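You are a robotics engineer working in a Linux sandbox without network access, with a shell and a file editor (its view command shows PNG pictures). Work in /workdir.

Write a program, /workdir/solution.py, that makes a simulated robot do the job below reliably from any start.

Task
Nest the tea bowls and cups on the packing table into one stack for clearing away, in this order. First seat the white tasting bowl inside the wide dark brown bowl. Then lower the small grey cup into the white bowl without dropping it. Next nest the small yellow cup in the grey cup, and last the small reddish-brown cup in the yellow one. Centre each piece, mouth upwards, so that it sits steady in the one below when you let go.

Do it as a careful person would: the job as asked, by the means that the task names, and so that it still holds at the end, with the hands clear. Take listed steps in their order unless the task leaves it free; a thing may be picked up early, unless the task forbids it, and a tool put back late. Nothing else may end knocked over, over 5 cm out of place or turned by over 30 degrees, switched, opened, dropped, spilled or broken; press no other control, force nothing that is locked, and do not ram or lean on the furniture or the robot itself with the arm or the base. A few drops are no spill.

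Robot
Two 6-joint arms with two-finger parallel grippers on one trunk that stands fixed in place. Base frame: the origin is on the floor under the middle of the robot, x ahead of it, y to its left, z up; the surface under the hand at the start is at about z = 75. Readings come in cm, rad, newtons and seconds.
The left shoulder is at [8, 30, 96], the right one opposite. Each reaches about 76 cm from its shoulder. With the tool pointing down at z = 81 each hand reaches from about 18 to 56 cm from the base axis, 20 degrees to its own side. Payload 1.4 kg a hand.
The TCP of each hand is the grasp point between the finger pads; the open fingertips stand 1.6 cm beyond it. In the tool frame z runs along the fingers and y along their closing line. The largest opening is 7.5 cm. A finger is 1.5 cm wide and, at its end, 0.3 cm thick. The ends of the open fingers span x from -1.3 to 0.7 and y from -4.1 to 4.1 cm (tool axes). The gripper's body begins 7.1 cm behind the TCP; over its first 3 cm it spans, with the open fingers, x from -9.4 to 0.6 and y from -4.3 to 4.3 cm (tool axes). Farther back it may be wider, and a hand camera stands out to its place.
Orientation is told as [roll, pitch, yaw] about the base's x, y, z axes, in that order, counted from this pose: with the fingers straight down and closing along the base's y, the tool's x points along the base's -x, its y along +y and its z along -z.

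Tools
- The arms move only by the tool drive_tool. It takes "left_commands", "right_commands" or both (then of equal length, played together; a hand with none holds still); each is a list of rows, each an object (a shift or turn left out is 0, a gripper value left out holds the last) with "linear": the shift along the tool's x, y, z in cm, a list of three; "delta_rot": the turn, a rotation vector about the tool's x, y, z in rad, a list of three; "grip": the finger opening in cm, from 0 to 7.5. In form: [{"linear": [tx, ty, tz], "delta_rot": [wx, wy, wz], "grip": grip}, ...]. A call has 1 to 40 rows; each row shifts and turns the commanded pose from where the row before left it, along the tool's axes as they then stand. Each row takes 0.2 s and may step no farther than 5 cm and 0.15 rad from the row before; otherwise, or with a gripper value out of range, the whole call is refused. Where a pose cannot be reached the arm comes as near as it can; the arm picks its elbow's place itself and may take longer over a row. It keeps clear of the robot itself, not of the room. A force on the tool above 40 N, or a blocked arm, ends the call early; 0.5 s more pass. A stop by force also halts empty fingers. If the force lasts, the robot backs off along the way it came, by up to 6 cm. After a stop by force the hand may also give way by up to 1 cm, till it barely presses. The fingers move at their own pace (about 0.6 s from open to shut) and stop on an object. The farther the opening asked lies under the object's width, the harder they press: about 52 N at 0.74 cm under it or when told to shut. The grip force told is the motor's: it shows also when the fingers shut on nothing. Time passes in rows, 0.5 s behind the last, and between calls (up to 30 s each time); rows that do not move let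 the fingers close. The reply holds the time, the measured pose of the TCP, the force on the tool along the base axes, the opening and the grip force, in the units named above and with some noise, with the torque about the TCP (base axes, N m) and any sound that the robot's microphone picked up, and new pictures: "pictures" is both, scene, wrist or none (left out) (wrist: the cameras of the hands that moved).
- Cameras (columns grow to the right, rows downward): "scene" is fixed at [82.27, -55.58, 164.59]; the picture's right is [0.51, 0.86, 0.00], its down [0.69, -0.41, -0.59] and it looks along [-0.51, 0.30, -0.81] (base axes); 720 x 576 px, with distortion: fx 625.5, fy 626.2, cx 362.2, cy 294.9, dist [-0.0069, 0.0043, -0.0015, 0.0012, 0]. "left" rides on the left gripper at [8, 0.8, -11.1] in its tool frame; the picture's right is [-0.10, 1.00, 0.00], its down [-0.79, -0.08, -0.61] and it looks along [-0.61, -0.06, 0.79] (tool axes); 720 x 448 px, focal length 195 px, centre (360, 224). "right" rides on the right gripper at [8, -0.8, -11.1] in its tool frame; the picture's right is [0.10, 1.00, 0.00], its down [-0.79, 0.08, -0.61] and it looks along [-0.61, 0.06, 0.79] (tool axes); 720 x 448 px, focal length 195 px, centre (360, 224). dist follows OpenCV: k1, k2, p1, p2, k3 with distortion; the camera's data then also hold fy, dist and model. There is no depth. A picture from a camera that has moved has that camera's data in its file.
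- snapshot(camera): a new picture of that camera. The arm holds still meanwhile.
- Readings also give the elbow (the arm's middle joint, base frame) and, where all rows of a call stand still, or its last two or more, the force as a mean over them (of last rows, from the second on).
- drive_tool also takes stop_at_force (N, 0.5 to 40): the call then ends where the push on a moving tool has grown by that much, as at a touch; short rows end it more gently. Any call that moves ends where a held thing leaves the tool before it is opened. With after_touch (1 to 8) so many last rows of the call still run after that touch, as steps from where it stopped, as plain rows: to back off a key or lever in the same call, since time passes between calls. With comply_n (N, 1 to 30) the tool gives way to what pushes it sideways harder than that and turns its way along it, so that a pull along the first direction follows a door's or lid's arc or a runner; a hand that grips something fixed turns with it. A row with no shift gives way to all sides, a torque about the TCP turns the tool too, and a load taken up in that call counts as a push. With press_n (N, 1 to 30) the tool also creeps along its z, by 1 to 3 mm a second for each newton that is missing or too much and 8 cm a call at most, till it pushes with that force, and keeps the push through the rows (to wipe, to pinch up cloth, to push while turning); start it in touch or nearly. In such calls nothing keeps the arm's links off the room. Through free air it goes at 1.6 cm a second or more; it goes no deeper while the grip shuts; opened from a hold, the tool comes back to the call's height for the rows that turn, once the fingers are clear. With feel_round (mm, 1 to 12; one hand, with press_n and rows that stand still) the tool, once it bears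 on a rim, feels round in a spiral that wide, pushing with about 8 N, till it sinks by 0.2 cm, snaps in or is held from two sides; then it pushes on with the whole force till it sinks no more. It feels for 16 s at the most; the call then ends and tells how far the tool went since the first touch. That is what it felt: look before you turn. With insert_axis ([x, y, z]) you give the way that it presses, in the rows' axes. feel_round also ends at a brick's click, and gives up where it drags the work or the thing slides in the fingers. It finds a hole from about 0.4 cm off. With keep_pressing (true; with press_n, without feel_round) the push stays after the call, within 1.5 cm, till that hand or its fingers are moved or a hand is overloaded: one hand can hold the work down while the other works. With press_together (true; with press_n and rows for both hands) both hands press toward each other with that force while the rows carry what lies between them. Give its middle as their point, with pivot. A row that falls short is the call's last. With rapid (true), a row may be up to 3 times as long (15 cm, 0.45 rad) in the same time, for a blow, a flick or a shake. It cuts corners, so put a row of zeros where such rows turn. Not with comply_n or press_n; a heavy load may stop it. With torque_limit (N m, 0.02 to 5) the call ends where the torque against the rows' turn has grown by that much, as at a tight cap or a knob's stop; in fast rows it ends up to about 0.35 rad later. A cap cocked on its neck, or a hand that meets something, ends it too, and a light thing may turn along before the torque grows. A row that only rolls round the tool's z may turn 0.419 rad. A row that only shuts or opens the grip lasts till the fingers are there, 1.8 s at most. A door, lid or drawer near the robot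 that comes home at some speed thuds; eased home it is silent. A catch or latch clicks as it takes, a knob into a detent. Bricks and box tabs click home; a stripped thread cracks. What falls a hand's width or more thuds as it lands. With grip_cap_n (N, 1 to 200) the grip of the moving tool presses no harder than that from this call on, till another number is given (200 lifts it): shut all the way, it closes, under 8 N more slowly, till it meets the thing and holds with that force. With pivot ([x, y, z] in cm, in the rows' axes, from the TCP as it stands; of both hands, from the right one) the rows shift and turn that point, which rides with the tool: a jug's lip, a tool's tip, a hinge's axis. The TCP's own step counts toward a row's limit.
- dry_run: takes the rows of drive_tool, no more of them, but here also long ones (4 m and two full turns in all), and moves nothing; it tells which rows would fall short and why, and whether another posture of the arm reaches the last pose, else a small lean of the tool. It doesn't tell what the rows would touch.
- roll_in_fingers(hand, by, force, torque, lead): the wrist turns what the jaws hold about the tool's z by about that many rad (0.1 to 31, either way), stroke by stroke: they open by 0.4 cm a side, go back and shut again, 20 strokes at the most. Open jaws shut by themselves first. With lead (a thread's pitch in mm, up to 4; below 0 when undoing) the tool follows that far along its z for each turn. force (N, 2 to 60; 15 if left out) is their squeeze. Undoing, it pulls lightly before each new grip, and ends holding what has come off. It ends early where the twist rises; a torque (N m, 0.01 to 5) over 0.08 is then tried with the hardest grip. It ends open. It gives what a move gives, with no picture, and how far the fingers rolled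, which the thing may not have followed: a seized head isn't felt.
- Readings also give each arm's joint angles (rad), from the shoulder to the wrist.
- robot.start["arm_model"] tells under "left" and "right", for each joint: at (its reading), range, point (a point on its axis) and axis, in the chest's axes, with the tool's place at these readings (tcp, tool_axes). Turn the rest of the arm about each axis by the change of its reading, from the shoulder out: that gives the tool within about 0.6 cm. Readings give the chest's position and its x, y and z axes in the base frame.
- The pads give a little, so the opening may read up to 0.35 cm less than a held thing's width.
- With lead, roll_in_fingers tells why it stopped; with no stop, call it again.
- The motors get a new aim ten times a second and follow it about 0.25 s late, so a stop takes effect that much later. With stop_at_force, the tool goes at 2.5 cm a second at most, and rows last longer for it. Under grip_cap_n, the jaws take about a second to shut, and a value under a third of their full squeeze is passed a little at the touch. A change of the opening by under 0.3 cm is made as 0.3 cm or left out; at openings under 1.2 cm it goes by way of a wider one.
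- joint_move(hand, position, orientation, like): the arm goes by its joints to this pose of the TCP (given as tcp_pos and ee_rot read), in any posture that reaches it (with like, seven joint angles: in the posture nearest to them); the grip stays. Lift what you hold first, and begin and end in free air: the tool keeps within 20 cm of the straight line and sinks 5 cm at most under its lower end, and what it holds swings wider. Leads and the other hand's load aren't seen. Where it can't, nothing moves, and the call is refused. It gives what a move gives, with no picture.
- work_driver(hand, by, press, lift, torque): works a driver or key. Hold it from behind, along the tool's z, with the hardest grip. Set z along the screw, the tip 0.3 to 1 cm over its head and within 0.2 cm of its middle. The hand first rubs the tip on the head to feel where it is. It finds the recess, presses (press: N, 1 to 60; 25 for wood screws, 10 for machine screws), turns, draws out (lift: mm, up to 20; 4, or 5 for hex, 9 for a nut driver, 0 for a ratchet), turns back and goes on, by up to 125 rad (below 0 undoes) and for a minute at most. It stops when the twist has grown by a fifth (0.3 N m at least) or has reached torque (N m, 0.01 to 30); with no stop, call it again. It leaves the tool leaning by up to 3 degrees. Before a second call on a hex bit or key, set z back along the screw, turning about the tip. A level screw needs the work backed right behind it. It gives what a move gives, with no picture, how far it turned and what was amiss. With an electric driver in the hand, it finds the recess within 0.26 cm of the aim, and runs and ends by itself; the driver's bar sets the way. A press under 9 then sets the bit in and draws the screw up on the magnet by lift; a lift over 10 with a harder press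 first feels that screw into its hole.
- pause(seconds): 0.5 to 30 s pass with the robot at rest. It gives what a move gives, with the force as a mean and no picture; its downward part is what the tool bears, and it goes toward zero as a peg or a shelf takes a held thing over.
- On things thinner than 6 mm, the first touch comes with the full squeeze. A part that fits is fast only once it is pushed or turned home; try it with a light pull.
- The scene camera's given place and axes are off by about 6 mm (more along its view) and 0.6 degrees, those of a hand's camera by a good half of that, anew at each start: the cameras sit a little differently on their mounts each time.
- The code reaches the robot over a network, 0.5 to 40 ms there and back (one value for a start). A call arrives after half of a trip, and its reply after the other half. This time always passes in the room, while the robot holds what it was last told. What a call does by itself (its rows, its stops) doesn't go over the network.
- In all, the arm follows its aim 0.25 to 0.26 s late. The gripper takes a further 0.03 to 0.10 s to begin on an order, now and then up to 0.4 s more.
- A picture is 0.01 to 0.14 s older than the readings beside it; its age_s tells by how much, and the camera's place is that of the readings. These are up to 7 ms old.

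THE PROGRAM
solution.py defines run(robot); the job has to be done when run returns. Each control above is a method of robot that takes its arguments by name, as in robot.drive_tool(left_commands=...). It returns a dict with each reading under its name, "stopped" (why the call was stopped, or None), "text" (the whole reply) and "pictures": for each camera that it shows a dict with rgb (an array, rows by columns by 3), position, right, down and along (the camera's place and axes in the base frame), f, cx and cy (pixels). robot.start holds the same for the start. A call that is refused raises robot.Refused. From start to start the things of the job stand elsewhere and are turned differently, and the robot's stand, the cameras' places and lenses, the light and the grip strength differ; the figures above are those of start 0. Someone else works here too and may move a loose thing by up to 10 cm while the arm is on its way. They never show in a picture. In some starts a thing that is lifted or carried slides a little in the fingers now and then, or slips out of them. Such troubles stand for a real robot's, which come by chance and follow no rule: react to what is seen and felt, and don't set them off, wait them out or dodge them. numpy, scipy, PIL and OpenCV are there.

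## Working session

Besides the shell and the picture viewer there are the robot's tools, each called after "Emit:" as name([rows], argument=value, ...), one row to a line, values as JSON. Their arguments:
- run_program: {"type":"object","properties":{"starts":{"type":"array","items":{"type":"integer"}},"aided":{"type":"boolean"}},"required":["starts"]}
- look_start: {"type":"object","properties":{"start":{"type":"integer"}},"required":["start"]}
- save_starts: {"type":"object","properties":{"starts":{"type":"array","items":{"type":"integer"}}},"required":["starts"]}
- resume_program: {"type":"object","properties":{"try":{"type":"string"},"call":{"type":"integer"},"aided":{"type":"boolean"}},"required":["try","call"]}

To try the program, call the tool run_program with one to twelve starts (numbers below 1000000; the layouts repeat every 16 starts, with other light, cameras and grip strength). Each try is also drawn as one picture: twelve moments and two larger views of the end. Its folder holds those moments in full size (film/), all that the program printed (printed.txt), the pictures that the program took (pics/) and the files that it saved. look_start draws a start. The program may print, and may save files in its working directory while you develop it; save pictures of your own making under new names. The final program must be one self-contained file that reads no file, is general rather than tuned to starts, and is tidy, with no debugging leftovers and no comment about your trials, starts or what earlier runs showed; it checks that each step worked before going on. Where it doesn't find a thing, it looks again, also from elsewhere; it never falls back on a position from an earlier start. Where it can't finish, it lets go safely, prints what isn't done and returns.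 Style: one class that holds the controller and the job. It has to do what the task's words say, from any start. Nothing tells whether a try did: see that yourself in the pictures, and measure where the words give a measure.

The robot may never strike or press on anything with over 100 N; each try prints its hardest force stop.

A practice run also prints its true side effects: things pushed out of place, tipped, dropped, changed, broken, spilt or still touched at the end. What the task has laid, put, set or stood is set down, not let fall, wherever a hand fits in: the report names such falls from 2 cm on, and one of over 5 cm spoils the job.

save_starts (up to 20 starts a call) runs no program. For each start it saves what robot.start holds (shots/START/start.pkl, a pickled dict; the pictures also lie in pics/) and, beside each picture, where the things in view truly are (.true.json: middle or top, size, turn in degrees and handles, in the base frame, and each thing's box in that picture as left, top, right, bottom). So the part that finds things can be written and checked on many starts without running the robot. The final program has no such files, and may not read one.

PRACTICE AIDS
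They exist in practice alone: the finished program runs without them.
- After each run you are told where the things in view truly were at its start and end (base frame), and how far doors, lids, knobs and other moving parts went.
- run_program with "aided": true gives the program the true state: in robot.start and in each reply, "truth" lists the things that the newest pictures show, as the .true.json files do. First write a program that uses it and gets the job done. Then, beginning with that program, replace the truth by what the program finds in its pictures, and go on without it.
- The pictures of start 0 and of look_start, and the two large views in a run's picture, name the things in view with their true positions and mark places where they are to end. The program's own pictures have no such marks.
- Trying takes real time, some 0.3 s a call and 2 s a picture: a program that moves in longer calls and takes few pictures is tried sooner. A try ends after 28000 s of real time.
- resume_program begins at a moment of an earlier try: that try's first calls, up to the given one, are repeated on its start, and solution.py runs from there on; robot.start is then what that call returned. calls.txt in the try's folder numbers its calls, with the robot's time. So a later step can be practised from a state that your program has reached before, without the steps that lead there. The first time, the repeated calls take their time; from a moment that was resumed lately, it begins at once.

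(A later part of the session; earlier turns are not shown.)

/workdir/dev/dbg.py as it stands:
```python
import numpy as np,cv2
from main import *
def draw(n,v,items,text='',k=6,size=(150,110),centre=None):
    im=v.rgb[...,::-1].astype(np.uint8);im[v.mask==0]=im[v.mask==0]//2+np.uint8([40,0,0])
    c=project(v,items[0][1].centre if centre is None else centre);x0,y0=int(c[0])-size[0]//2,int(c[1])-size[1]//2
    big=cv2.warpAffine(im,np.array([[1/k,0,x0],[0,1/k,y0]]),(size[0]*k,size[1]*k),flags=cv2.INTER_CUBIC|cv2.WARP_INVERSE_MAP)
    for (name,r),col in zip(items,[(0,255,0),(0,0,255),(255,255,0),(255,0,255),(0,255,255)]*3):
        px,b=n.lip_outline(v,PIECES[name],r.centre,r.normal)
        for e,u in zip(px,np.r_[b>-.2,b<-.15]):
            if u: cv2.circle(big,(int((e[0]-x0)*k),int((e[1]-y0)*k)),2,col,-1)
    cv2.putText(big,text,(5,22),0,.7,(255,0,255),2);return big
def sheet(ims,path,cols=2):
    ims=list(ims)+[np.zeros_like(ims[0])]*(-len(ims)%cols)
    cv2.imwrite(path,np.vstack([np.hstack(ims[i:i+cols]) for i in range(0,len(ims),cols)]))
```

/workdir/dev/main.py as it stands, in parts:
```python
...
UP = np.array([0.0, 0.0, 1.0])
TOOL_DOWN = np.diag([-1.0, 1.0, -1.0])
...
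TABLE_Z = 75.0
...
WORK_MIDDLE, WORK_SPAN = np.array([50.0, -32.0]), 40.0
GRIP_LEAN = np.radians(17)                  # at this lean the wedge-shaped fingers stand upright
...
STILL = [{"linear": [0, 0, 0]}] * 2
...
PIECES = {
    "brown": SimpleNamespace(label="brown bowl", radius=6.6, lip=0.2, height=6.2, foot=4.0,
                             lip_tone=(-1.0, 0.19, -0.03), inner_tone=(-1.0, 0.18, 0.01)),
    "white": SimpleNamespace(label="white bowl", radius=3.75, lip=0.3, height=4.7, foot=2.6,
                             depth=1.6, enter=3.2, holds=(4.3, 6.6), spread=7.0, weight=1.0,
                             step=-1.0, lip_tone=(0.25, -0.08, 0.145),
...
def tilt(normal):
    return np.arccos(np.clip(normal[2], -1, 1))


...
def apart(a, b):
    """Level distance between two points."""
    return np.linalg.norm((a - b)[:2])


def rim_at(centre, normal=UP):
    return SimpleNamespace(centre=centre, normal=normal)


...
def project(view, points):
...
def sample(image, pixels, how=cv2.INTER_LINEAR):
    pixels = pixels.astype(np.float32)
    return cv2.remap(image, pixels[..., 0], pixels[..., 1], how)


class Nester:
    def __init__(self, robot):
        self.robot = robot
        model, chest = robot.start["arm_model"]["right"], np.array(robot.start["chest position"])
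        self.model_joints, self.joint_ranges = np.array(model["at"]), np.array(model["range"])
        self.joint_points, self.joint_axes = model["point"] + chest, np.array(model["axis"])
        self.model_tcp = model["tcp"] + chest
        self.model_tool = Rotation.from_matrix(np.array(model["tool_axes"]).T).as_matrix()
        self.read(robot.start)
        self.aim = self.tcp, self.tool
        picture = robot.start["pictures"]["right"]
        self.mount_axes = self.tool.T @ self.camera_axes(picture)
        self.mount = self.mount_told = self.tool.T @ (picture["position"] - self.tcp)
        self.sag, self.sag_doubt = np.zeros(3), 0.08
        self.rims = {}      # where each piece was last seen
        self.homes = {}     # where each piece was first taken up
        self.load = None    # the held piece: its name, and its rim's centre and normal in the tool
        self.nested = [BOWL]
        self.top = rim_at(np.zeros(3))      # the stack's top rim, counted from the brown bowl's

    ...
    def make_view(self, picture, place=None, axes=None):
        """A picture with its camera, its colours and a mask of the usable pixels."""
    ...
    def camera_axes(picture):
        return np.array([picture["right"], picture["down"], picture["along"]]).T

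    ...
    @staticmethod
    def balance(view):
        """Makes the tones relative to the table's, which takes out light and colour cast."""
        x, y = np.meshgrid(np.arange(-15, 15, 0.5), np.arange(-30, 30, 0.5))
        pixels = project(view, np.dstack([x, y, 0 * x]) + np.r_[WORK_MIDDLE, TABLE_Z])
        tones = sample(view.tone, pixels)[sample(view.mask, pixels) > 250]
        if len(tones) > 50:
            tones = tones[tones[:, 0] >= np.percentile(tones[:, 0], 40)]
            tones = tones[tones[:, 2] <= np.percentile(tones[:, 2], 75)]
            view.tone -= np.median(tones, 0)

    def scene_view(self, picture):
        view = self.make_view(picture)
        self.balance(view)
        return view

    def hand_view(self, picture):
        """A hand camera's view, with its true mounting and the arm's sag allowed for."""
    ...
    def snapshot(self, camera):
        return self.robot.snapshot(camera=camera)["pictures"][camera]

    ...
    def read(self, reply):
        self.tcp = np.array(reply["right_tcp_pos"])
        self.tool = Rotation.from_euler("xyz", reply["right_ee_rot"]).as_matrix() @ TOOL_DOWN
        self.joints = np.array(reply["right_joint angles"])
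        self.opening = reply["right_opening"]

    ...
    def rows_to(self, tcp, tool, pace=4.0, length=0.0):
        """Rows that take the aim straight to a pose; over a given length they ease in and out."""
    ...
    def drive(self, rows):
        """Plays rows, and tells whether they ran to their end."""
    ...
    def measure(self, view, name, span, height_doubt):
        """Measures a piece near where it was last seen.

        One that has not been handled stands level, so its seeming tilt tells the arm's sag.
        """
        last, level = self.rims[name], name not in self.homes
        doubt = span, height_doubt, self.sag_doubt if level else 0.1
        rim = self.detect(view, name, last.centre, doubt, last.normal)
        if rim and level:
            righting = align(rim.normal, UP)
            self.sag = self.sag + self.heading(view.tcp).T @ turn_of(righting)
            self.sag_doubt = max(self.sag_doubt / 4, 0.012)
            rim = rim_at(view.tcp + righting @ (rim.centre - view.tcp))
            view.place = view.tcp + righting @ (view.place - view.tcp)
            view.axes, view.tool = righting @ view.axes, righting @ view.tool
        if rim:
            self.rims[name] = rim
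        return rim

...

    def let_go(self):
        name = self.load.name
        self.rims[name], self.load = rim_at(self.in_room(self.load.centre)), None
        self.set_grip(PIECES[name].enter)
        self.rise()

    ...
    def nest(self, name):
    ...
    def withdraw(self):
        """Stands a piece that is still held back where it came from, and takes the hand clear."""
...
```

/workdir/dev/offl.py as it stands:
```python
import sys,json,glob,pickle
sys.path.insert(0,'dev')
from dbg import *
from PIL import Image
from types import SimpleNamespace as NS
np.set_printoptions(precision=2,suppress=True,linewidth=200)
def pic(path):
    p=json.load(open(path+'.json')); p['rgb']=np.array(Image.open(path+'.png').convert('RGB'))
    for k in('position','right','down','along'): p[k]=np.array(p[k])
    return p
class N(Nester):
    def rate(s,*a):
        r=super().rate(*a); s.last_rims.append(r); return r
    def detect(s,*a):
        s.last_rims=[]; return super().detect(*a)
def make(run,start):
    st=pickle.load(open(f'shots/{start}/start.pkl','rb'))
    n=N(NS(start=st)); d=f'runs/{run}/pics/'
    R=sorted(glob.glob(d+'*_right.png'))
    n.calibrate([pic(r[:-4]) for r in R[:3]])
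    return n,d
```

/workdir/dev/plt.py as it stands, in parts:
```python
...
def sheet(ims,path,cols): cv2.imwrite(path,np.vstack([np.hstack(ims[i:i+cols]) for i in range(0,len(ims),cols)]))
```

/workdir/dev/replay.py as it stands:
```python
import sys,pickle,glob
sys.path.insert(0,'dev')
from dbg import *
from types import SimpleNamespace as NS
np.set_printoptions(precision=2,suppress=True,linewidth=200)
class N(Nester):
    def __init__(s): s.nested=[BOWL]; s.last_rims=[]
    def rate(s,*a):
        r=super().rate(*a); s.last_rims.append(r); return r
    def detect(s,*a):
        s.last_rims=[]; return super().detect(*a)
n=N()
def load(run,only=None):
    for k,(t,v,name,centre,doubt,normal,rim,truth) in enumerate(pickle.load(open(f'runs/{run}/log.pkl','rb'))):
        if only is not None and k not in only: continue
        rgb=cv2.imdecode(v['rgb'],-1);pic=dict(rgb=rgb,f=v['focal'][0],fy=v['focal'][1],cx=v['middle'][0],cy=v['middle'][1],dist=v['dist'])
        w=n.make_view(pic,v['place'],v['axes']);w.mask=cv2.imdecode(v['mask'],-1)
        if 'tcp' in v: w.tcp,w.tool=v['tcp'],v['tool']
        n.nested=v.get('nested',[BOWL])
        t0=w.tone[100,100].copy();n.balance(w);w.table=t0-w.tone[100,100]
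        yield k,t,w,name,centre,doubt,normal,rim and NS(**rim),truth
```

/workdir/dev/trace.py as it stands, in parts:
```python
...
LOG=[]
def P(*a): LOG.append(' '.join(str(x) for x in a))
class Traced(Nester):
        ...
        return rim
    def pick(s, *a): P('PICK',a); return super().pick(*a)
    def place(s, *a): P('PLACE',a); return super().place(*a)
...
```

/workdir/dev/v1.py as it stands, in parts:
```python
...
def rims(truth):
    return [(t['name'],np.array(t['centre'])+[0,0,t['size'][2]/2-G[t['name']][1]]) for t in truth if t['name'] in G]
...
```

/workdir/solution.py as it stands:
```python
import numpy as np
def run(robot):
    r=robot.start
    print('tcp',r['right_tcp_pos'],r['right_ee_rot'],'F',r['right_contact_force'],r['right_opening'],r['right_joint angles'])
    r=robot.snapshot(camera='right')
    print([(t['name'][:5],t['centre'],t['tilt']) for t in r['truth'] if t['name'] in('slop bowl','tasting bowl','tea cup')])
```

Emit:
resume_program(try="021_start47012", call=54, aided=true)

```text
start 47012: the program ran to its end; ended at 113 s after 1 calls; force stops 0; side effects: grey cup is still touched; picture: runs/025_start47012/film.png
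truly, at the start (base frame, cm): tasting bowl middle [38.2, -14.4, 77.3], turned 26.0 degrees; slop bowl middle [39.0, -38.8, 78.1], turned -3.0 degrees; tea cup middle [58.8, -25.6, 76.7], turned 90.0 degrees; tea cup middle [39.7, -55.8, 76.7], turned 152.0 degrees; tea cup middle [55.5, -49.5, 76.7], turned -55.0 degrees; display turntable plug middle [37.0, 44.0, 85.0], turned 90.0 degrees; display turntable cord middle [40.6, 39.8, 76.6]; turntable plate middle [53.5, 32.0, 79.0], turned to -0.0 degrees (shut 0.0, open 360.0); display turntable middle [54.8, 32.0, 76.7], turned 90.0 degrees; teapot lid middle [52.5, -22.0, 81.0], turned 122.0 degrees; teapot middle [51.9, -22.7, 77.8], turned 52.0 degrees; tea cloth middle [41.9, 6.4, 75.1], its own corners [[48.0, -5.8, 75.1], [51.4, 15.6, 75.1], [36.4, 18.2, 75.1], [33.0, -3.2, 75.2]], 100% lying open; tea jar middle [56.7, -36.3, 78.3], turned 90.0 degrees; turntable key middle [63.0, 32.0, 77.5], slid to -0.0 (shut 0.0, open 0.2); kettle base plug middle [37.0, 66.0, 85.0], turned 90.0 degrees; cork stopper middle [64.1, -38.3, 81.6], turned 90.0 degrees
truly, at the end (base frame, cm): tasting bowl middle [39.3, -38.8, 77.9], turned 4.0 degrees; slop bowl middle [39.0, -38.8, 78.1], turned -3.0 degrees; tea cup middle [39.5, -38.9, 77.8], turned 71.0 degrees; tea cup middle [39.7, -55.8, 76.7], turned 152.0 degrees; tea cup middle [55.5, -49.5, 76.7], turned -55.0 degrees; tea jar middle [56.7, -36.3, 78.3], turned 90.0 degrees; teapot middle [51.9, -22.7, 77.8], turned 51.0 degrees; teapot lid middle [52.5, -22.0, 81.0], turned 122.0 degrees; display turntable plug middle [37.0, 44.0, 85.0], turned 90.0 degrees; tea caddy middle [64.1, -38.3, 78.2], turned 90.0 degrees; cork stopper middle [64.1, -38.3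, 81.6], turned 90.0 degrees; display turntable cord middle [40.6, 39.8, 76.6]; clay teapot middle [65.9, -31.0, 77.7], turned -16.0 degrees; clay teapot lid middle [66.9, -31.2, 80.7], turned 90.0 degrees; old order slip middle [56.0, -62.5, 75.0], its own corners [[59.6, -69.5, 75.0], [61.4, -56.7, 75.0], [52.5, -55.4, 75.0], [50.7, -68.3, 75.0]], 100% lying open; teapot middle [59.2, -16.0, 77.9], turned 3.0 degrees
truly, parts that move: turntable plate turns from 0 (shut) to 360 (open) degrees: -0 at the start, -0 to -0 on the way, -0 at the end; turntable key slides from 0 (shut) to 2 (open) mm: -0 at the start, -0 to -0 on the way, -0 at the end
tcp [39.12, -38.84, 79.08] [0.021, -0.252, -0.265] F [-1.5, 0.0, 5.2] 3.51 [-0.271, 0.445, 0.0, 2.07, 0.375, 1.55, -0.005]
[('tasti', [39.3, -38.8, 77.9], 0), ('slop ', [39.0, -38.8, 78.1], 0), ('tea c', [39.5, -38.9, 77.8], 1), ('tea c', [39.7, -55.8, 76.7], 0), ('tea c', [55.5, -49.5, 76.7], 0)]
```

Emit:
resume_program(try="021_start47012", call=55, aided=true)

```text
start 47012: the program ran to its end; ended at 114 s after 1 calls; force stops 0; side effects: none; picture: runs/026_start47012/film.png
truly, at the start (base frame, cm): tasting bowl middle [38.2, -14.4, 77.3], turned 26.0 degrees; slop bowl middle [39.0, -38.8, 78.1], turned -3.0 degrees; tea cup middle [58.8, -25.6, 76.7], turned 90.0 degrees; tea cup middle [39.7, -55.8, 76.7], turned 152.0 degrees; tea cup middle [55.5, -49.5, 76.7], turned -55.0 degrees; display turntable plug middle [37.0, 44.0, 85.0], turned 90.0 degrees; display turntable cord middle [40.6, 39.8, 76.6]; turntable plate middle [53.5, 32.0, 79.0], turned to -0.0 degrees (shut 0.0, open 360.0); display turntable middle [54.8, 32.0, 76.7], turned 90.0 degrees; teapot lid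 middle [52.5, -22.0, 81.0], turned 122.0 degrees; teapot middle [51.9, -22.7, 77.8], turned 52.0 degrees; tea cloth middle [41.9, 6.4, 75.1], its own corners [[48.0, -5.8, 75.1], [51.4, 15.6, 75.1], [36.4, 18.2, 75.1], [33.0, -3.2, 75.2]], 100% lying open; tea jar middle [56.7, -36.3, 78.3], turned 90.0 degrees; turntable key middle [63.0, 32.0, 77.5], slid to -0.0 (shut 0.0, open 0.2); kettle base plug middle [37.0, 66.0, 85.0], turned 90.0 degrees; cork stopper middle [64.1, -38.3, 81.6], turned 90.0 degrees
truly, at the end (base frame, cm): tasting bowl middle [40.0, -38.6, 77.9], turned 9.0 degrees; slop bowl middle [39.0, -38.8, 78.1], turned -3.0 degrees; tea cup middle [40.1, -38.6, 77.8], turned 64.0 degrees; tea cup middle [39.7, -55.8, 76.7], turned 152.0 degrees; tea cup middle [55.5, -49.5, 76.7], turned -55.0 degrees; tea jar middle [56.7, -36.3, 78.3], turned 90.0 degrees; teapot middle [51.9, -22.7, 77.8], turned 51.0 degrees; teapot lid middle [52.5, -22.0, 81.0], turned 122.0 degrees; display turntable plug middle [37.0, 44.0, 85.0], turned 90.0 degrees; tea caddy middle [64.1, -38.3, 78.2], turned 90.0 degrees; cork stopper middle [64.1, -38.3, 81.6], turned 90.0 degrees; display turntable cord middle [40.6, 39.8, 76.6]; clay teapot middle [65.9, -31.0, 77.7], turned -16.0 degrees; clay teapot lid middle [66.9, -31.2, 80.7], turned 90.0 degrees; old order slip middle [56.0, -62.5, 75.0], its own corners [[59.6, -69.5, 75.0], [61.4, -56.7, 75.0], [52.5, -55.4, 75.0], [50.7, -68.3, 75.0]], 100% lying open; teapot middle [59.2, -16.0, 77.9], turned 3.0 degrees
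truly, parts that move: turntable plate turns from 0 (shut) to 360 (open) degrees: -0 at the start, -0 to -0 on the way, -0 at the end; turntable key slides from 0 (shut) to 2 (open) mm: -0 at the start, -0 to -0 on the way, -0 at the end
tcp [39.48, -38.96, 78.75] [0.016, -0.265, -0.264] F [-0.2, -0.4, 2.1] 1.59 [-0.269, 0.456, 0.0, 2.075, 0.346, 1.553, -0.005]
[('tasti', [40.0, -38.6, 77.9], 0), ('slop ', [39.0, -38.8, 78.1], 0), ('tea c', [40.1, -38.6, 77.8], 0), ('tea c', [39.7, -55.8, 76.7], 0), ('tea c', [55.5, -49.5, 76.7], 0)]
```

```bash
cd /workdir; cp dev/main.py solution.py; cat > tmp/b.py <<'EOF'
import sys; sys.path.insert(0,'dev')
from offl import *
from multiprocessing import Pool
st=pickle.load(open('shots/58203/start.pkl','rb'))
def tt(view):
    x, y = np.meshgrid(np.arange(-15, 15, 0.5), np.arange(-30, 30, 0.5))
    pixels = project(view, np.dstack([x, y, 0 * x]) + np.r_[WORK_MIDDLE, TABLE_Z])
    tones = sample(view.tone, pixels)[sample(view.mask, pixels) > 250]
    tones = tones[tones[:, 0] >= np.percentile(tones[:, 0], 40)]
    tones = tones[tones[:, 2] <= np.percentile(tones[:, 2], 75)]
    return np.median(tones, 0)
def one(d):
    n=N(NS(start=st)); n.opening=3
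    R=sorted(glob.glob(d+'/pics/*_right.png'))
    t0=tt(n.make_view(pic(R[0][:-4])))
    T=[]
    for r in R[3:]:
        p=pic(r[:-4]); v=n.hand_view(p); T.append((n.make_view(p).tone-v.tone)[100,100]-t0)
    T=np.array(T)
    return d[5:],t0,np.percentile(T,[0,50,100],axis=0).T.ravel()
if __name__=='__main__':
    for r in Pool(4).map(one,sorted(glob.glob('runs/02[01]_*'))): print(*r)
EOF
python3 tmp/b.py
cat > tmp/a.py <<'EOF'
import sys; sys.path.insert(0,'dev')
from offl import *
n,d=make('021_start58203',58203)
n.sag=np.radians([-2.1,1.5,0]); n.opening=1.6; n.nested=['brown','white']
ims=[]
for k in ('050','053','057','061'):
    p=pic(d+k+'_right'); v=n.hand_view(p); v.tone=n.make_view(p).tone-np.float32([5.05,.1,-.17])
    for dt in ((5,.5,.012),(5,.5,.05),(5,.15,.05),(5,.15,.012)):
        r=n.detect(v,'grey',np.array([65.8,-17.4,78.2]),dt)
        print(k,dt,r and (r.centre,np.degrees(r.normal[:2]).round(1),round(r.match,2),round(r.quality,2)))
        if dt==(5,.5,.05) and r: ims.append(draw(n,v,[('grey',r)],k,k=6,size=(100,80)))
sheet(ims,'tmp/s.png')
EOF
python3 tmp/a.py
```

```text
020_start1601 [ 5.12  0.12 -0.22] [-0.31 -0.03  0.08 -0.    0.01  0.02 -0.02 -0.01  0.04]
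020_start1602 [ 5.29  0.1  -0.18] [-0.22 -0.04  0.06 -0.    0.01  0.02 -0.02 -0.    0.02]
020_start1604 [ 5.26  0.1  -0.18] [-0.25 -0.02  0.07  0.    0.01  0.02 -0.01 -0.01  0.02]
020_start1605 [ 5.19  0.12 -0.17] [-0.18  0.05  0.15 -0.05  0.    0.01 -0.01 -0.    0.06]
020_start1606 [ 5.16  0.22 -0.26] [-0.27 -0.1   0.02 -0.01  0.    0.01 -0.03 -0.01  0.04]
020_start1607 [ 5.22  0.14 -0.21] [-0.41 -0.09  0.03 -0.02 -0.    0.01 -0.02 -0.    0.02]
020_start1608 [ 5.15  0.09 -0.17] [-0.26 -0.11 -0.02 -0.01  0.    0.01 -0.04 -0.02  0.03]
020_start1609 [ 5.09  0.09 -0.19] [-0.27 -0.05  0.   -0.01  0.    0.01 -0.03 -0.    0.03]
020_start1610 [ 5.24  0.08 -0.16] [-0.33 -0.08  0.05 -0.01  0.    0.02 -0.03  0.    0.03]
020_start1611 [ 5.1   0.16 -0.21] [-0.23 -0.04  0.11 -0.01  0.    0.02 -0.02 -0.01  0.02]
020_start1612 [ 5.19  0.08 -0.17] [-0.42 -0.15 -0.04 -0.03  0.01  0.02 -0.04 -0.02  0.04]
020_start1614 [ 5.14  0.1  -0.16] [-0.22 -0.01  0.08 -0.01  0.01  0.02 -0.02 -0.01  0.02]
021_start123457 [ 5.09  0.11 -0.2 ] [-0.21 -0.    0.11 -0.01  0.    0.01 -0.03 -0.01  0.01]
021_start32000 [ 5.16  0.05 -0.17] [-0.33 -0.1   0.01 -0.    0.01  0.02 -0.03 -0.01  0.03]
021_start32003 [ 5.16  0.06 -0.13] [-0.19  0.02  0.18 -0.01  0.    0.01 -0.03 -0.01  0.04]
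021_start32013 [ 5.19  0.18 -0.24] [-0.26 -0.12 -0.01 -0.01  0.01  0.02 -0.03 -0.01  0.03]
021_start32015 [ 5.21  0.01 -0.14] [-0.25 -0.01  0.07 -0.01  0.    0.02 -0.02  0.    0.02]
021_start47012 [ 5.13  0.02 -0.12] [-0.27  0.03  0.14 -0.    0.01  0.02 -0.01 -0.01  0.02]
021_start47016 [ 5.2   0.06 -0.15] [-0.33 -0.15 -0.03 -0.01  0.01  0.02 -0.04 -0.01  0.05]
021_start58203 [ 5.17  0.09 -0.18] [-0.28 -0.16  0.17 -0.21 -0.01  0.01 -0.01  0.02  0.13]
021_start58220 [ 5.27  0.04 -0.14] [-0.24 -0.03  0.11  0.    0.01  0.02 -0.05 -0.03  0.  ]
021_start70014 [ 5.2  0.1 -0.2] [-0.35 -0.14 -0.03 -0.02  0.01  0.02 -0.03 -0.01  0.02]
021_start81237 [ 5.25  0.05 -0.18] [-0.12  0.1   0.18 -0.02 -0.01  0.01 -0.    0.01  0.04]
021_start90918 [ 5.38  0.09 -0.17] [-0.39 -0.1  -0.03  0.    0.02  0.03 -0.03 -0.01  0.03]
050 (5, 0.5, 0.012) (array([ 66.01, -17.69,  78.28]), array([-0.1, -0. ]), np.float64(0.83), np.float64(0.81))
050 (5, 0.5, 0.05) (array([ 66.11, -17.63,  78.19]), array([-0.6, -0.7]), np.float64(0.82), np.float64(0.8))
050 (5, 0.15, 0.05) (array([ 65.86, -17.84,  78.16]), array([4. , 0.6]), np.float64(0.54), np.float64(0.53))
050 (5, 0.15, 0.012) (array([ 66.07, -17.66,  78.23]), array([-0.1, -0.1]), np.float64(0.77), np.float64(0.74))
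053 (5, 0.5, 0.012) (array([ 66.37, -17.09,  77.64]), array([ 0.3, -0.1]), np.float64(0.66), np.float64(0.64))
053 (5, 0.5, 0.05) (array([ 66.04, -17.21,  78.26]), array([-2.3, -0.9]), np.float64(0.69), np.float64(0.67))
053 (5, 0.15, 0.05) (array([ 66.07, -17.2 ,  78.23]), array([-2.5, -0.9]), np.float64(0.71), np.float64(0.69))
053 (5, 0.15, 0.012) (array([ 65.98, -17.24,  78.31]), array([-0.4, -0.2]), np.float64(0.58), np.float64(0.56))
057 (5, 0.5, 0.012) (array([ 65.9 , -17.29,  78.5 ]), array([-0.3, -0.2]), np.float64(0.67), np.float64(0.66))
057 (5, 0.5, 0.05) (array([ 66.13, -17.21,  78.27]), array([-1.8, -1.2]), np.float64(0.72), np.float64(0.71))
057 (5, 0.15, 0.05) (array([ 66.12, -17.3 ,  78.15]), array([0.9, 2.3]), np.float64(0.71), np.float64(0.7))
057 (5, 0.15, 0.012) (array([ 66.13, -17.25,  78.18]), array([0. , 0.1]), np.float64(0.56), np.float64(0.55))
061 (5, 0.5, 0.012) (array([ 65.83, -17.24,  78.55]), array([-0.2, -0.2]), np.float64(0.61), np.float64(0.59))
061 (5, 0.5, 0.05) (array([ 65.95, -17.19,  78.4 ]), array([-1.5, -0.5]), np.float64(0.64), np.float64(0.62))
061 (5, 0.15, 0.05) (array([ 66.05, -17.16,  78.29]), array([-2.5, -0.6]), np.float64(0.67), np.float64(0.66))
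061 (5, 0.15, 0.012) (array([ 65.95, -17.2 ,  78.4 ]), array([-0.5, -0.2]), np.float64(0.58), np.float64(0.57))
```

View /workdir/tmp/s.png

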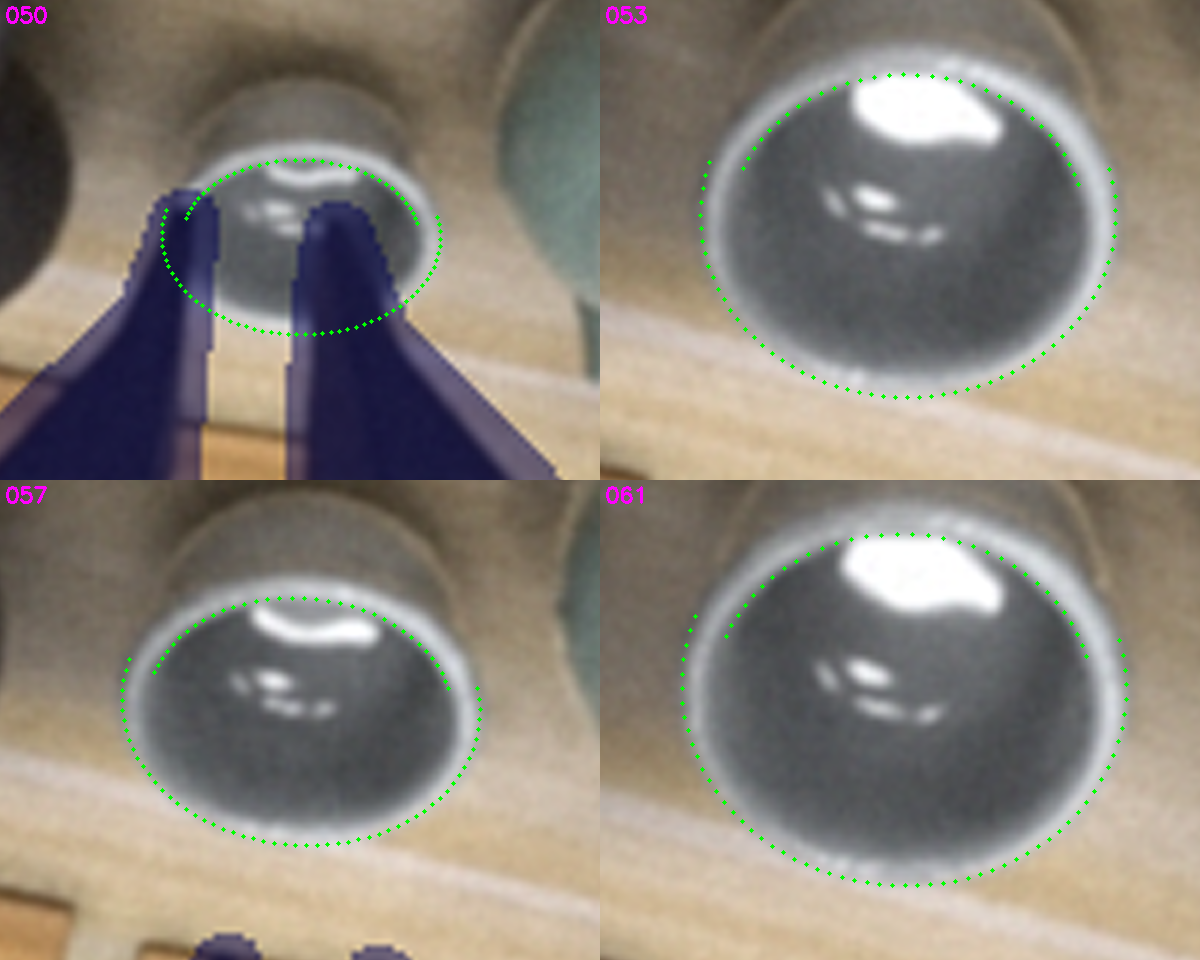

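```bash
cd /workdir; cp dev/main.py dev/main_v4.py; python3 - <<'EOF'
p='dev/main.py'
s=open(p).read()
def rep(a,b):
    global s
    assert s.count(a)==1,a
    s=s.replace(a,b)
rep('''        picture = robot.start["pictures"]["right"]
        self.mount_axes = self.tool.T @ self.camera_axes(picture)
        self.mount = self.mount_told = self.tool.T @ (picture["position"] - self.tcp)
        self.sag, self.sag_doubt = np.zeros(3), 0.08
''','''        pictures = robot.start["pictures"]
        self.mount_axes = self.tool.T @ self.camera_axes(pictures["right"])
        self.mount = self.mount_told = self.tool.T @ (pictures["right"]["position"] - self.tcp)
        self.table_tones = {camera: self.table_tone(self.make_view(pictures[camera]))
                            for camera in ("scene", "right")}
        self.sag, self.sag_doubt, self.sag_lean = np.zeros(3), 0.08, GRIP_LEAN
''')
rep('''    def balance(view):
        """Makes the tones relative to the table's, which takes out light and colour cast."""
''','''    def table_tone(view, known=None):
        """The table's tone, which tells light and colour cast; a known one picks out its pixels."""
''')
rep('''        if len(tones) > 50:
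            tones = tones[tones[:, 0] >= np.percentile(tones[:, 0], 40)]
            tones = tones[tones[:, 2] <= np.percentile(tones[:, 2], 75)]
            view.tone -= np.median(tones, 0)
''','''        if known is not None:
            tones = tones[abs(tones[:, 1] - known[1]) < 0.06]
            if len(tones) < 50:
                return known
        tones = tones[tones[:, 0] >= np.percentile(tones[:, 0], 40)]
        return np.median(tones[tones[:, 2] <= np.percentile(tones[:, 2], 75)], 0)
''')
rep('''        view = self.make_view(picture)
        self.balance(view)
''','''        view = self.make_view(picture)
        view.tone -= self.table_tone(view, self.table_tones["scene"])
''')
rep('''        self.balance(view)
''','''        view.tone -= self.table_tone(view, self.table_tones["right"])
''')
rep('''        One that has not been handled stands level, so its seeming tilt tells the arm's sag.
        """
        last, level = self.rims[name], name not in self.homes
        doubt = span, height_doubt, self.sag_doubt if level else 0.1
''','''        One that has not been handled stands level, so its seeming tilt tells the arm's sag,
        which changes as the tool leans.
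        """
        last, level, lean = self.rims[name], name not in self.homes, tilt(-view.tool[:, 2])
        sag_doubt = self.sag_doubt + 0.15 * abs(lean - self.sag_lean)
        doubt = span, height_doubt, sag_doubt if level else 0.1
''')
rep('''            self.sag_doubt = max(self.sag_doubt / 4, 0.012)
''','''            self.sag_doubt, self.sag_lean = max(sag_doubt / 4, 0.012), lean
''')
rep('''    def let_go(self):
        name = self.load.name
''','''    def let_go(self):
        """Stops pressing on the load, so that the hand does not spring, and releases it."""
        name = self.load.name
        self.drive(self.rows_to(self.tcp, self.tool) + STILL)
''')
open(p,'w').write(s)
t=open('dev/trace.py').read()
t=t.replace('''    def pick(s, *a):''','''    def let_go(s):
        def tr():
            r=s.robot.snapshot(camera='right').get('truth') or []
            return [t['centre'][:2] for t in r if t['name'] in('slop bowl','tasting bowl','tea cup') and apart(np.array(t['centre']),s.tcp)<5]
        if s.truth: a=tr()
        super().let_go()
        if s.truth: P('RELEASE',a,tr())
    def pick(s, *a):''')
open('dev/trace.py','w').write(t)
EOF
sed -i 's/t0=w.tone\[100,100\].copy();n.balance(w);w.table=t0-w.tone\[100,100\]/w.table=n.table_tone(w);w.tone-=w.table/' dev/replay.py
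awk 'length>100{print FILENAME": "FNR}' dev/main.py; cat dev/main.py dev/trace.py > solution.py; python3 tmp/b.py | awk '{print}' | head -30
```

```text
020_start1601 [ 5.12  0.12 -0.22] [-0.09  0.01  0.11 -0.    0.    0.02 -0.02 -0.01  0.05]
020_start1602 [ 5.29  0.1  -0.18] [-0.11 -0.02  0.08  0.01  0.01  0.03 -0.03 -0.01  0.01]
020_start1604 [ 5.26  0.1  -0.18] [-0.15  0.01  0.09  0.01  0.01  0.02 -0.03 -0.01  0.01]
020_start1605 [ 5.19  0.12 -0.17] [ 0.    0.09  0.17 -0.01  0.    0.02 -0.01  0.    0.03]
020_start1606 [ 5.16  0.22 -0.26] [-0.4  -0.1   0.24 -0.12 -0.1  -0.07  0.15  0.18  0.2 ]
020_start1607 [ 5.22  0.14 -0.21] [-0.21 -0.01  0.1  -0.03 -0.02  0.   -0.    0.01  0.07]
020_start1608 [ 5.15  0.09 -0.17] [-0.28 -0.08  0.01  0.    0.01  0.02 -0.06 -0.03  0.  ]
020_start1609 [ 5.09  0.09 -0.19] [-0.23 -0.01  0.04  0.    0.01  0.02 -0.04 -0.02  0.01]
020_start1610 [ 5.24  0.08 -0.16] [-0.28 -0.06  0.06 -0.    0.01  0.02 -0.05 -0.01  0.01]
020_start1611 [ 5.1   0.16 -0.21] [-0.11  0.12  0.21 -0.11 -0.03 -0.02  0.02  0.03  0.19]
020_start1612 [ 5.19  0.08 -0.17] [-0.4  -0.11 -0.02 -0.    0.01  0.02 -0.07 -0.04 -0.01]
020_start1614 [ 5.14  0.1  -0.16] [-0.15  0.02  0.1   0.    0.02  0.02 -0.04 -0.02  0.01]
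021_start123457 [ 5.09  0.11 -0.2 ] [-0.13  0.02  0.14 -0.01  0.    0.02 -0.03 -0.01  0.02]
021_start32000 [ 5.16  0.05 -0.17] [-0.25 -0.06  0.05  0.01  0.02  0.03 -0.06 -0.03  0.01]
021_start32003 [ 5.16  0.06 -0.13] [-0.15  0.05  0.2   0.01  0.01  0.02 -0.04 -0.02  0.01]
021_start32013 [ 5.19  0.18 -0.24] [-0.2   0.03  0.13 -0.11 -0.06 -0.04  0.1   0.14  0.19]
021_start32015 [ 5.21  0.01 -0.14] [-0.29 -0.08  0.    0.02  0.03  0.03 -0.09 -0.07 -0.02]
021_start47012 [ 5.13  0.02 -0.12] [-0.23 -0.    0.09  0.02  0.02  0.03 -0.07 -0.05 -0.02]
021_start47016 [ 5.2   0.06 -0.15] [-0.31 -0.14 -0.    0.01  0.01  0.03 -0.06 -0.02  0.01]
021_start58203 [ 5.17  0.09 -0.18] [-0.44 -0.12  0.19  0.    0.02  0.02 -0.05 -0.01  0.  ]
021_start58220 [ 5.27  0.04 -0.14] [-0.15 -0.02  0.12  0.02  0.02  0.03 -0.09 -0.07 -0.03]
021_start70014 [ 5.2  0.1 -0.2] [-0.27 -0.1  -0.   -0.01  0.02  0.02 -0.05 -0.03  0.  ]
021_start81237 [ 5.25  0.05 -0.18] [-0.11  0.08  0.14  0.01  0.01  0.02 -0.04 -0.02 -0.  ]
021_start90918 [ 5.38  0.09 -0.17] [-0.31 -0.07 -0.    0.02  0.02  0.03 -0.04 -0.02  0.01]
```

Emit:
resume_program(try="021_start58203", call=0, aided=true)

```text
refused: call: 1 to 67 in that try
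```

```bash
cd /workdir; sed -i 's/^    T=\[\]/    T=[]; n.table_tones["right"]=t0/' tmp/b.py; python3 tmp/b.py | cut -c1-110 | awk '{print}' | sed 's/\[[^]]*\]//' 
```

```text
020_start1601  [-0.21 -0.02  0.1   0.    0.01  0.02 -0.05 -0.02  0.01]
020_start1602  [-0.11 -0.02  0.08  0.01  0.01  0.03 -0.03 -0.01  0.01]
020_start1604  [-0.16  0.01  0.09  0.01  0.01  0.02 -0.04 -0.01  0.  ]
020_start1605  [-0.11  0.08  0.16 -0.    0.01  0.02 -0.04 -0.01  0.01]
020_start1606  [-0.24 -0.07  0.05 -0.    0.01  0.02 -0.06 -0.02  0.01]
020_start1607  [-0.34 -0.06  0.05 -0.01 -0.    0.02 -0.06 -0.01  0.01]
020_start1608  [-0.28 -0.08  0.01  0.    0.01  0.02 -0.06 -0.03 -0.  ]
020_start1609  [-0.23 -0.01  0.04  0.    0.01  0.02 -0.04 -0.02  0.01]
020_start1610  [-0.27 -0.06  0.06 -0.    0.    0.02 -0.04 -0.01  0.01]
020_start1611  [-0.15 -0.02  0.13 -0.    0.    0.02 -0.05 -0.02  0.01]
020_start1612  [-0.4  -0.11 -0.02 -0.    0.01  0.02 -0.07 -0.04 -0.01]
020_start1614  [-0.15  0.02  0.1   0.    0.02  0.02 -0.04 -0.03  0.01]
021_start123457  [-0.17  0.02  0.14 -0.    0.    0.02 -0.04 -0.02  0.  ]
021_start32000  [-0.24 -0.06  0.05  0.01  0.02  0.03 -0.05 -0.03  0.01]
021_start32003  [-0.15  0.05  0.2   0.    0.01  0.02 -0.03 -0.02  0.01]
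021_start32013  [-0.21 -0.11 -0.01 -0.01  0.01  0.02 -0.07 -0.02  0.  ]
021_start32015  [-0.19  0.01  0.09 -0.    0.    0.02 -0.04 -0.01  0.01]
021_start47012  [-0.16  0.06  0.17  0.    0.01  0.02 -0.03 -0.01  0.  ]
021_start47016  [-0.31 -0.14 -0.01  0.    0.01  0.03 -0.06 -0.02  0.02]
021_start58203  [-0.44 -0.12  0.19  0.    0.02  0.02 -0.05 -0.01  0.  ]
021_start58220  [-0.13 -0.    0.14  0.01  0.01  0.02 -0.06 -0.04 -0.02]
021_start70014  [-0.28 -0.1  -0.   -0.01  0.02  0.03 -0.05 -0.03  0.  ]
021_start81237  [-0.07  0.11  0.21 -0.02 -0.01  0.02 -0.02  0.01  0.02]
021_start90918  [-0.31 -0.07 -0.    0.02  0.02  0.03 -0.04 -0.02  0.01]
```

Emit:
resume_program(try="021_start58203", call=1, aided=true)

```text
start 58203: the program crashed; ended at 9 s after 0 calls; force stops 0; side effects: none; picture: runs/027_start58203/film.png
truly, at the start (base frame, cm): tasting bowl middle [38.0, -7.1, 77.3], turned 113.0 degrees; slop bowl middle [40.1, -38.3, 78.1], turned 75.0 degrees; tea cup middle [58.8, -20.6, 76.7], turned 90.0 degrees; tea cup middle [46.4, -55.3, 76.7], turned -58.0 degrees; tea cup middle [55.2, -40.8, 76.7], turned -157.0 degrees; display turntable plug middle [37.0, 49.0, 85.0], turned 90.0 degrees; display turntable cord middle [40.6, 44.8, 76.6]; turntable plate middle [53.5, 37.0, 79.0], turned to -0.0 degrees (shut 0.0, open 360.0); tea cloth middle [41.9, 11.4, 75.1], its own corners [[48.0, -0.8, 75.1], [51.4, 20.6, 75.1], [36.4, 23.2, 75.1], [33.0, 1.8, 75.2]], 100% lying open; display turntable middle [54.8, 37.0, 76.7], turned 90.0 degrees; teapot lid middle [52.5, -17.0, 81.0], turned 122.0 degrees; teapot middle [51.9, -17.7, 77.8], turned 52.0 degrees; turntable key middle [63.0, 37.0, 77.5], slid to -0.0 (shut 0.0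, open 0.2); tea jar middle [56.7, -31.3, 78.3], turned 90.0 degrees; worn gift box lid middle [60.7, 5.3, 82.0], turned 92.0 degrees; rubber stamp middle [42.0, -65.0, 78.9], turned 90.0 degrees
truly, at the end (base frame, cm): tasting bowl middle [38.0, -7.1, 77.3], turned 113.0 degrees; slop bowl middle [40.1, -38.3, 78.1], turned 75.0 degrees; tea cup middle [58.8, -20.6, 76.7], turned 90.0 degrees; tea cup middle [46.4, -55.3, 76.7], turned -58.0 degrees; tea cup middle [55.2, -40.8, 76.7], turned -157.0 degrees; display turntable plug middle [37.0, 49.0, 85.0], turned 90.0 degrees; teapot lid middle [52.5, -17.0, 81.0], turned 122.0 degrees; teapot middle [51.9, -17.7, 77.8], turned 52.0 degrees; display turntable cord middle [40.6, 44.8, 76.6]; turntable plate middle [53.5, 37.0, 79.0], turned to -0.0 degrees (shut 0.0, open 360.0); tea cloth middle [41.9, 11.4, 75.1], its own corners [[48.0, -0.8, 75.1], [51.4, 20.6, 75.1], [36.4, 23.2, 75.1], [33.0, 1.8, 75.2]], 100% lying open; tea jar middle [56.7, -31.3, 78.3], turned 90.0 degrees; display turntable middle [54.8, 37.0, 76.7], turned 90.0 degrees; teapot lid middle [60.2, -10.9, 81.2], turned 162.0 degrees; teapot middle [59.2, -11.0, 77.9], turned 3.0 degrees; cork stopper middle [64.1, -33.3, 81.6], turned 90.0 degrees
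truly, parts that move: turntable plate turns from 0 (shut) to 360 (open) degrees: -0 at the start, -0 to -0 on the way, -0 at the end; turntable key slides from 0 (shut) to 2 (open) mm: -0 at the start, -0 to -0 on the way, -0 at the end
Traceback (most recent call last):
  File "solution.py", line 861, in run
    s=Traced(robot)
  File "solution.py", line 795, in __init__
    s.moves=[]; s.t=0; s.F=None; s.log=[]; s.truth=None; s.last_rims=[]; super().__init__(robot)
                                                                         ~~~~~~~~~~~~~~~~^^^^^^^
  File "solution.py", line 125, in __init__
    self.mount_axes = self.tool.T @ self.camera_axes(pictures["right"])
                                                     ~~~~~~~~^^^^^^^^^
KeyError: 'right'
```

```bash
cd /workdir; grep mount runs/022_start58203/trace.txt; cat > dev/resume.py <<'EOF'

def run(robot):
    st=dict(robot.start)
    r=robot.joint_move(hand='right',position=st['right_tcp_pos'],orientation=st['right_ee_rot'])
    aim=(np.array(st['right_tcp_pos']),Rotation.from_euler('xyz',st['right_ee_rot']).as_matrix()@TOOL_DOWN)
    st.update({k:v for k,v in r.items() if k!='pictures'})
    st['pictures']={c:robot.snapshot(camera=c)['pictures'][c] for c in('scene','right')}
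    robot.start=st
    s=Traced(robot); s.aim=aim
    s.mount=s.mount_told+np.array(MOUNT); s.sag=np.radians(SAG); s.sag_doubt=.012
    s.table_tones['right']=np.float32(TONE)
    s.nested=list(NESTED); s.homes={n:np.zeros(3) for n in NESTED[1:]}
    s.top=rim_at(UP*sum(PIECES[n].step for n in NESTED[1:]))
    s.rims={n:rim_at(np.array(p)) for n,p in RIMS.items()}
    try:
        for name in TODO: s.nest(name)
        s.withdraw()
    finally:
        pickle.dump(s.log,open('log.pkl','wb')); open('trace.txt','w').write('\n'.join(LOG))
EOF
python3 - <<'EOF'
import re
m=[l for l in open('/workdir/runs/022_start58203/trace.txt') if l.startswith('mount')][0]
v=[float(x) for x in re.findall(r'-?\d+\.\d*',m)]
open('/workdir/tmp/cfg.py','w').write(f"\nMOUNT={v};SAG=[-2.1,1.5,0];TONE=[5.17,.09,-.18];NESTED=['brown','white'];TODO=['grey']\nRIMS=dict(brown=[40.3,-38.4,81.],grey=[59.,-20.5,78.2])\n")
EOF
cat dev/main.py dev/trace.py tmp/cfg.py dev/resume.py > solution.py
```

```text
mount [-0.33 -0.13  0.08] None
```

Emit:
resume_program(try="021_start58203", call=39, aided=true)

```text
start 58203: the program ran to its end; ended at 187 s after 63 calls; force stops 0; side effects: none; picture: runs/028_start58203/film.png
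truly, at the start (base frame, cm): tasting bowl middle [38.0, -7.1, 77.3], turned 113.0 degrees; slop bowl middle [40.1, -38.3, 78.1], turned 75.0 degrees; tea cup middle [58.8, -20.6, 76.7], turned 90.0 degrees; tea cup middle [46.4, -55.3, 76.7], turned -58.0 degrees; tea cup middle [55.2, -40.8, 76.7], turned -157.0 degrees; display turntable plug middle [37.0, 49.0, 85.0], turned 90.0 degrees; display turntable cord middle [40.6, 44.8, 76.6]; turntable plate middle [53.5, 37.0, 79.0], turned to -0.0 degrees (shut 0.0, open 360.0); tea cloth middle [41.9, 11.4, 75.1], its own corners [[48.0, -0.8, 75.1], [51.4, 20.6, 75.1], [36.4, 23.2, 75.1], [33.0, 1.8, 75.2]], 100% lying open; display turntable middle [54.8, 37.0, 76.7], turned 90.0 degrees; teapot lid middle [52.5, -17.0, 81.0], turned 122.0 degrees; teapot middle [51.9, -17.7, 77.8], turned 52.0 degrees; turntable key middle [63.0, 37.0, 77.5], slid to -0.0 (shut 0.0, open 0.2); tea jar middle [56.7, -31.3, 78.3], turned 90.0 degrees; worn gift box lid middle [60.7, 5.3, 82.0], turned 92.0 degrees; rubber stamp middle [42.0, -65.0, 78.9], turned 90.0 degrees
truly, at the end (base frame, cm): tasting bowl middle [40.9, -38.6, 77.9], turned 61.0 degrees; slop bowl middle [40.1, -38.3, 78.1], turned 75.0 degrees; tea cup middle [40.7, -38.6, 77.8], turned 78.0 degrees; tea cup middle [46.4, -55.3, 76.7], turned -58.0 degrees; tea cup middle [55.2, -40.8, 76.7], turned -157.0 degrees; display turntable plug middle [37.0, 49.0, 85.0], turned 90.0 degrees; teapot lid middle [52.5, -17.0, 81.0], turned 122.0 degrees; display turntable cord middle [40.6, 44.8, 76.6]; tea jar middle [56.7, -31.3, 78.3], turned 90.0 degrees; teapot middle [51.9, -17.7, 77.8], turned 52.0 degrees; turntable plate middle [53.5, 37.0, 79.0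], turned to -0.0 degrees (shut 0.0, open 360.0); tea cloth middle [41.9, 11.4, 75.1], its own corners [[48.0, -0.8, 75.1], [51.4, 20.6, 75.1], [36.4, 23.2, 75.1], [33.0, 1.8, 75.2]], 100% lying open; cork stopper middle [64.1, -33.3, 81.6], turned 90.0 degrees; display turntable middle [54.8, 37.0, 76.7], turned 90.0 degrees; tea caddy middle [64.1, -33.3, 78.2], turned 90.0 degrees; clay teapot lid middle [66.9, -26.2, 80.7], turned 90.0 degrees
truly, parts that move: turntable plate turns from 0 (shut) to 360 (open) degrees: -0 at the start, -0 to -0 on the way, -0 at the end; turntable key slides from 0 (shut) to 2 (open) mm: -0 at the start, -0 to -0 on the way, -0 at the end
The grey cup is 0.8 cm off centre, -0.1 cm above its seat and tilted by 2 degrees.
The grey cup is 0.0 cm off centre, -0.2 cm above its seat and tilted by 1 degrees.
```

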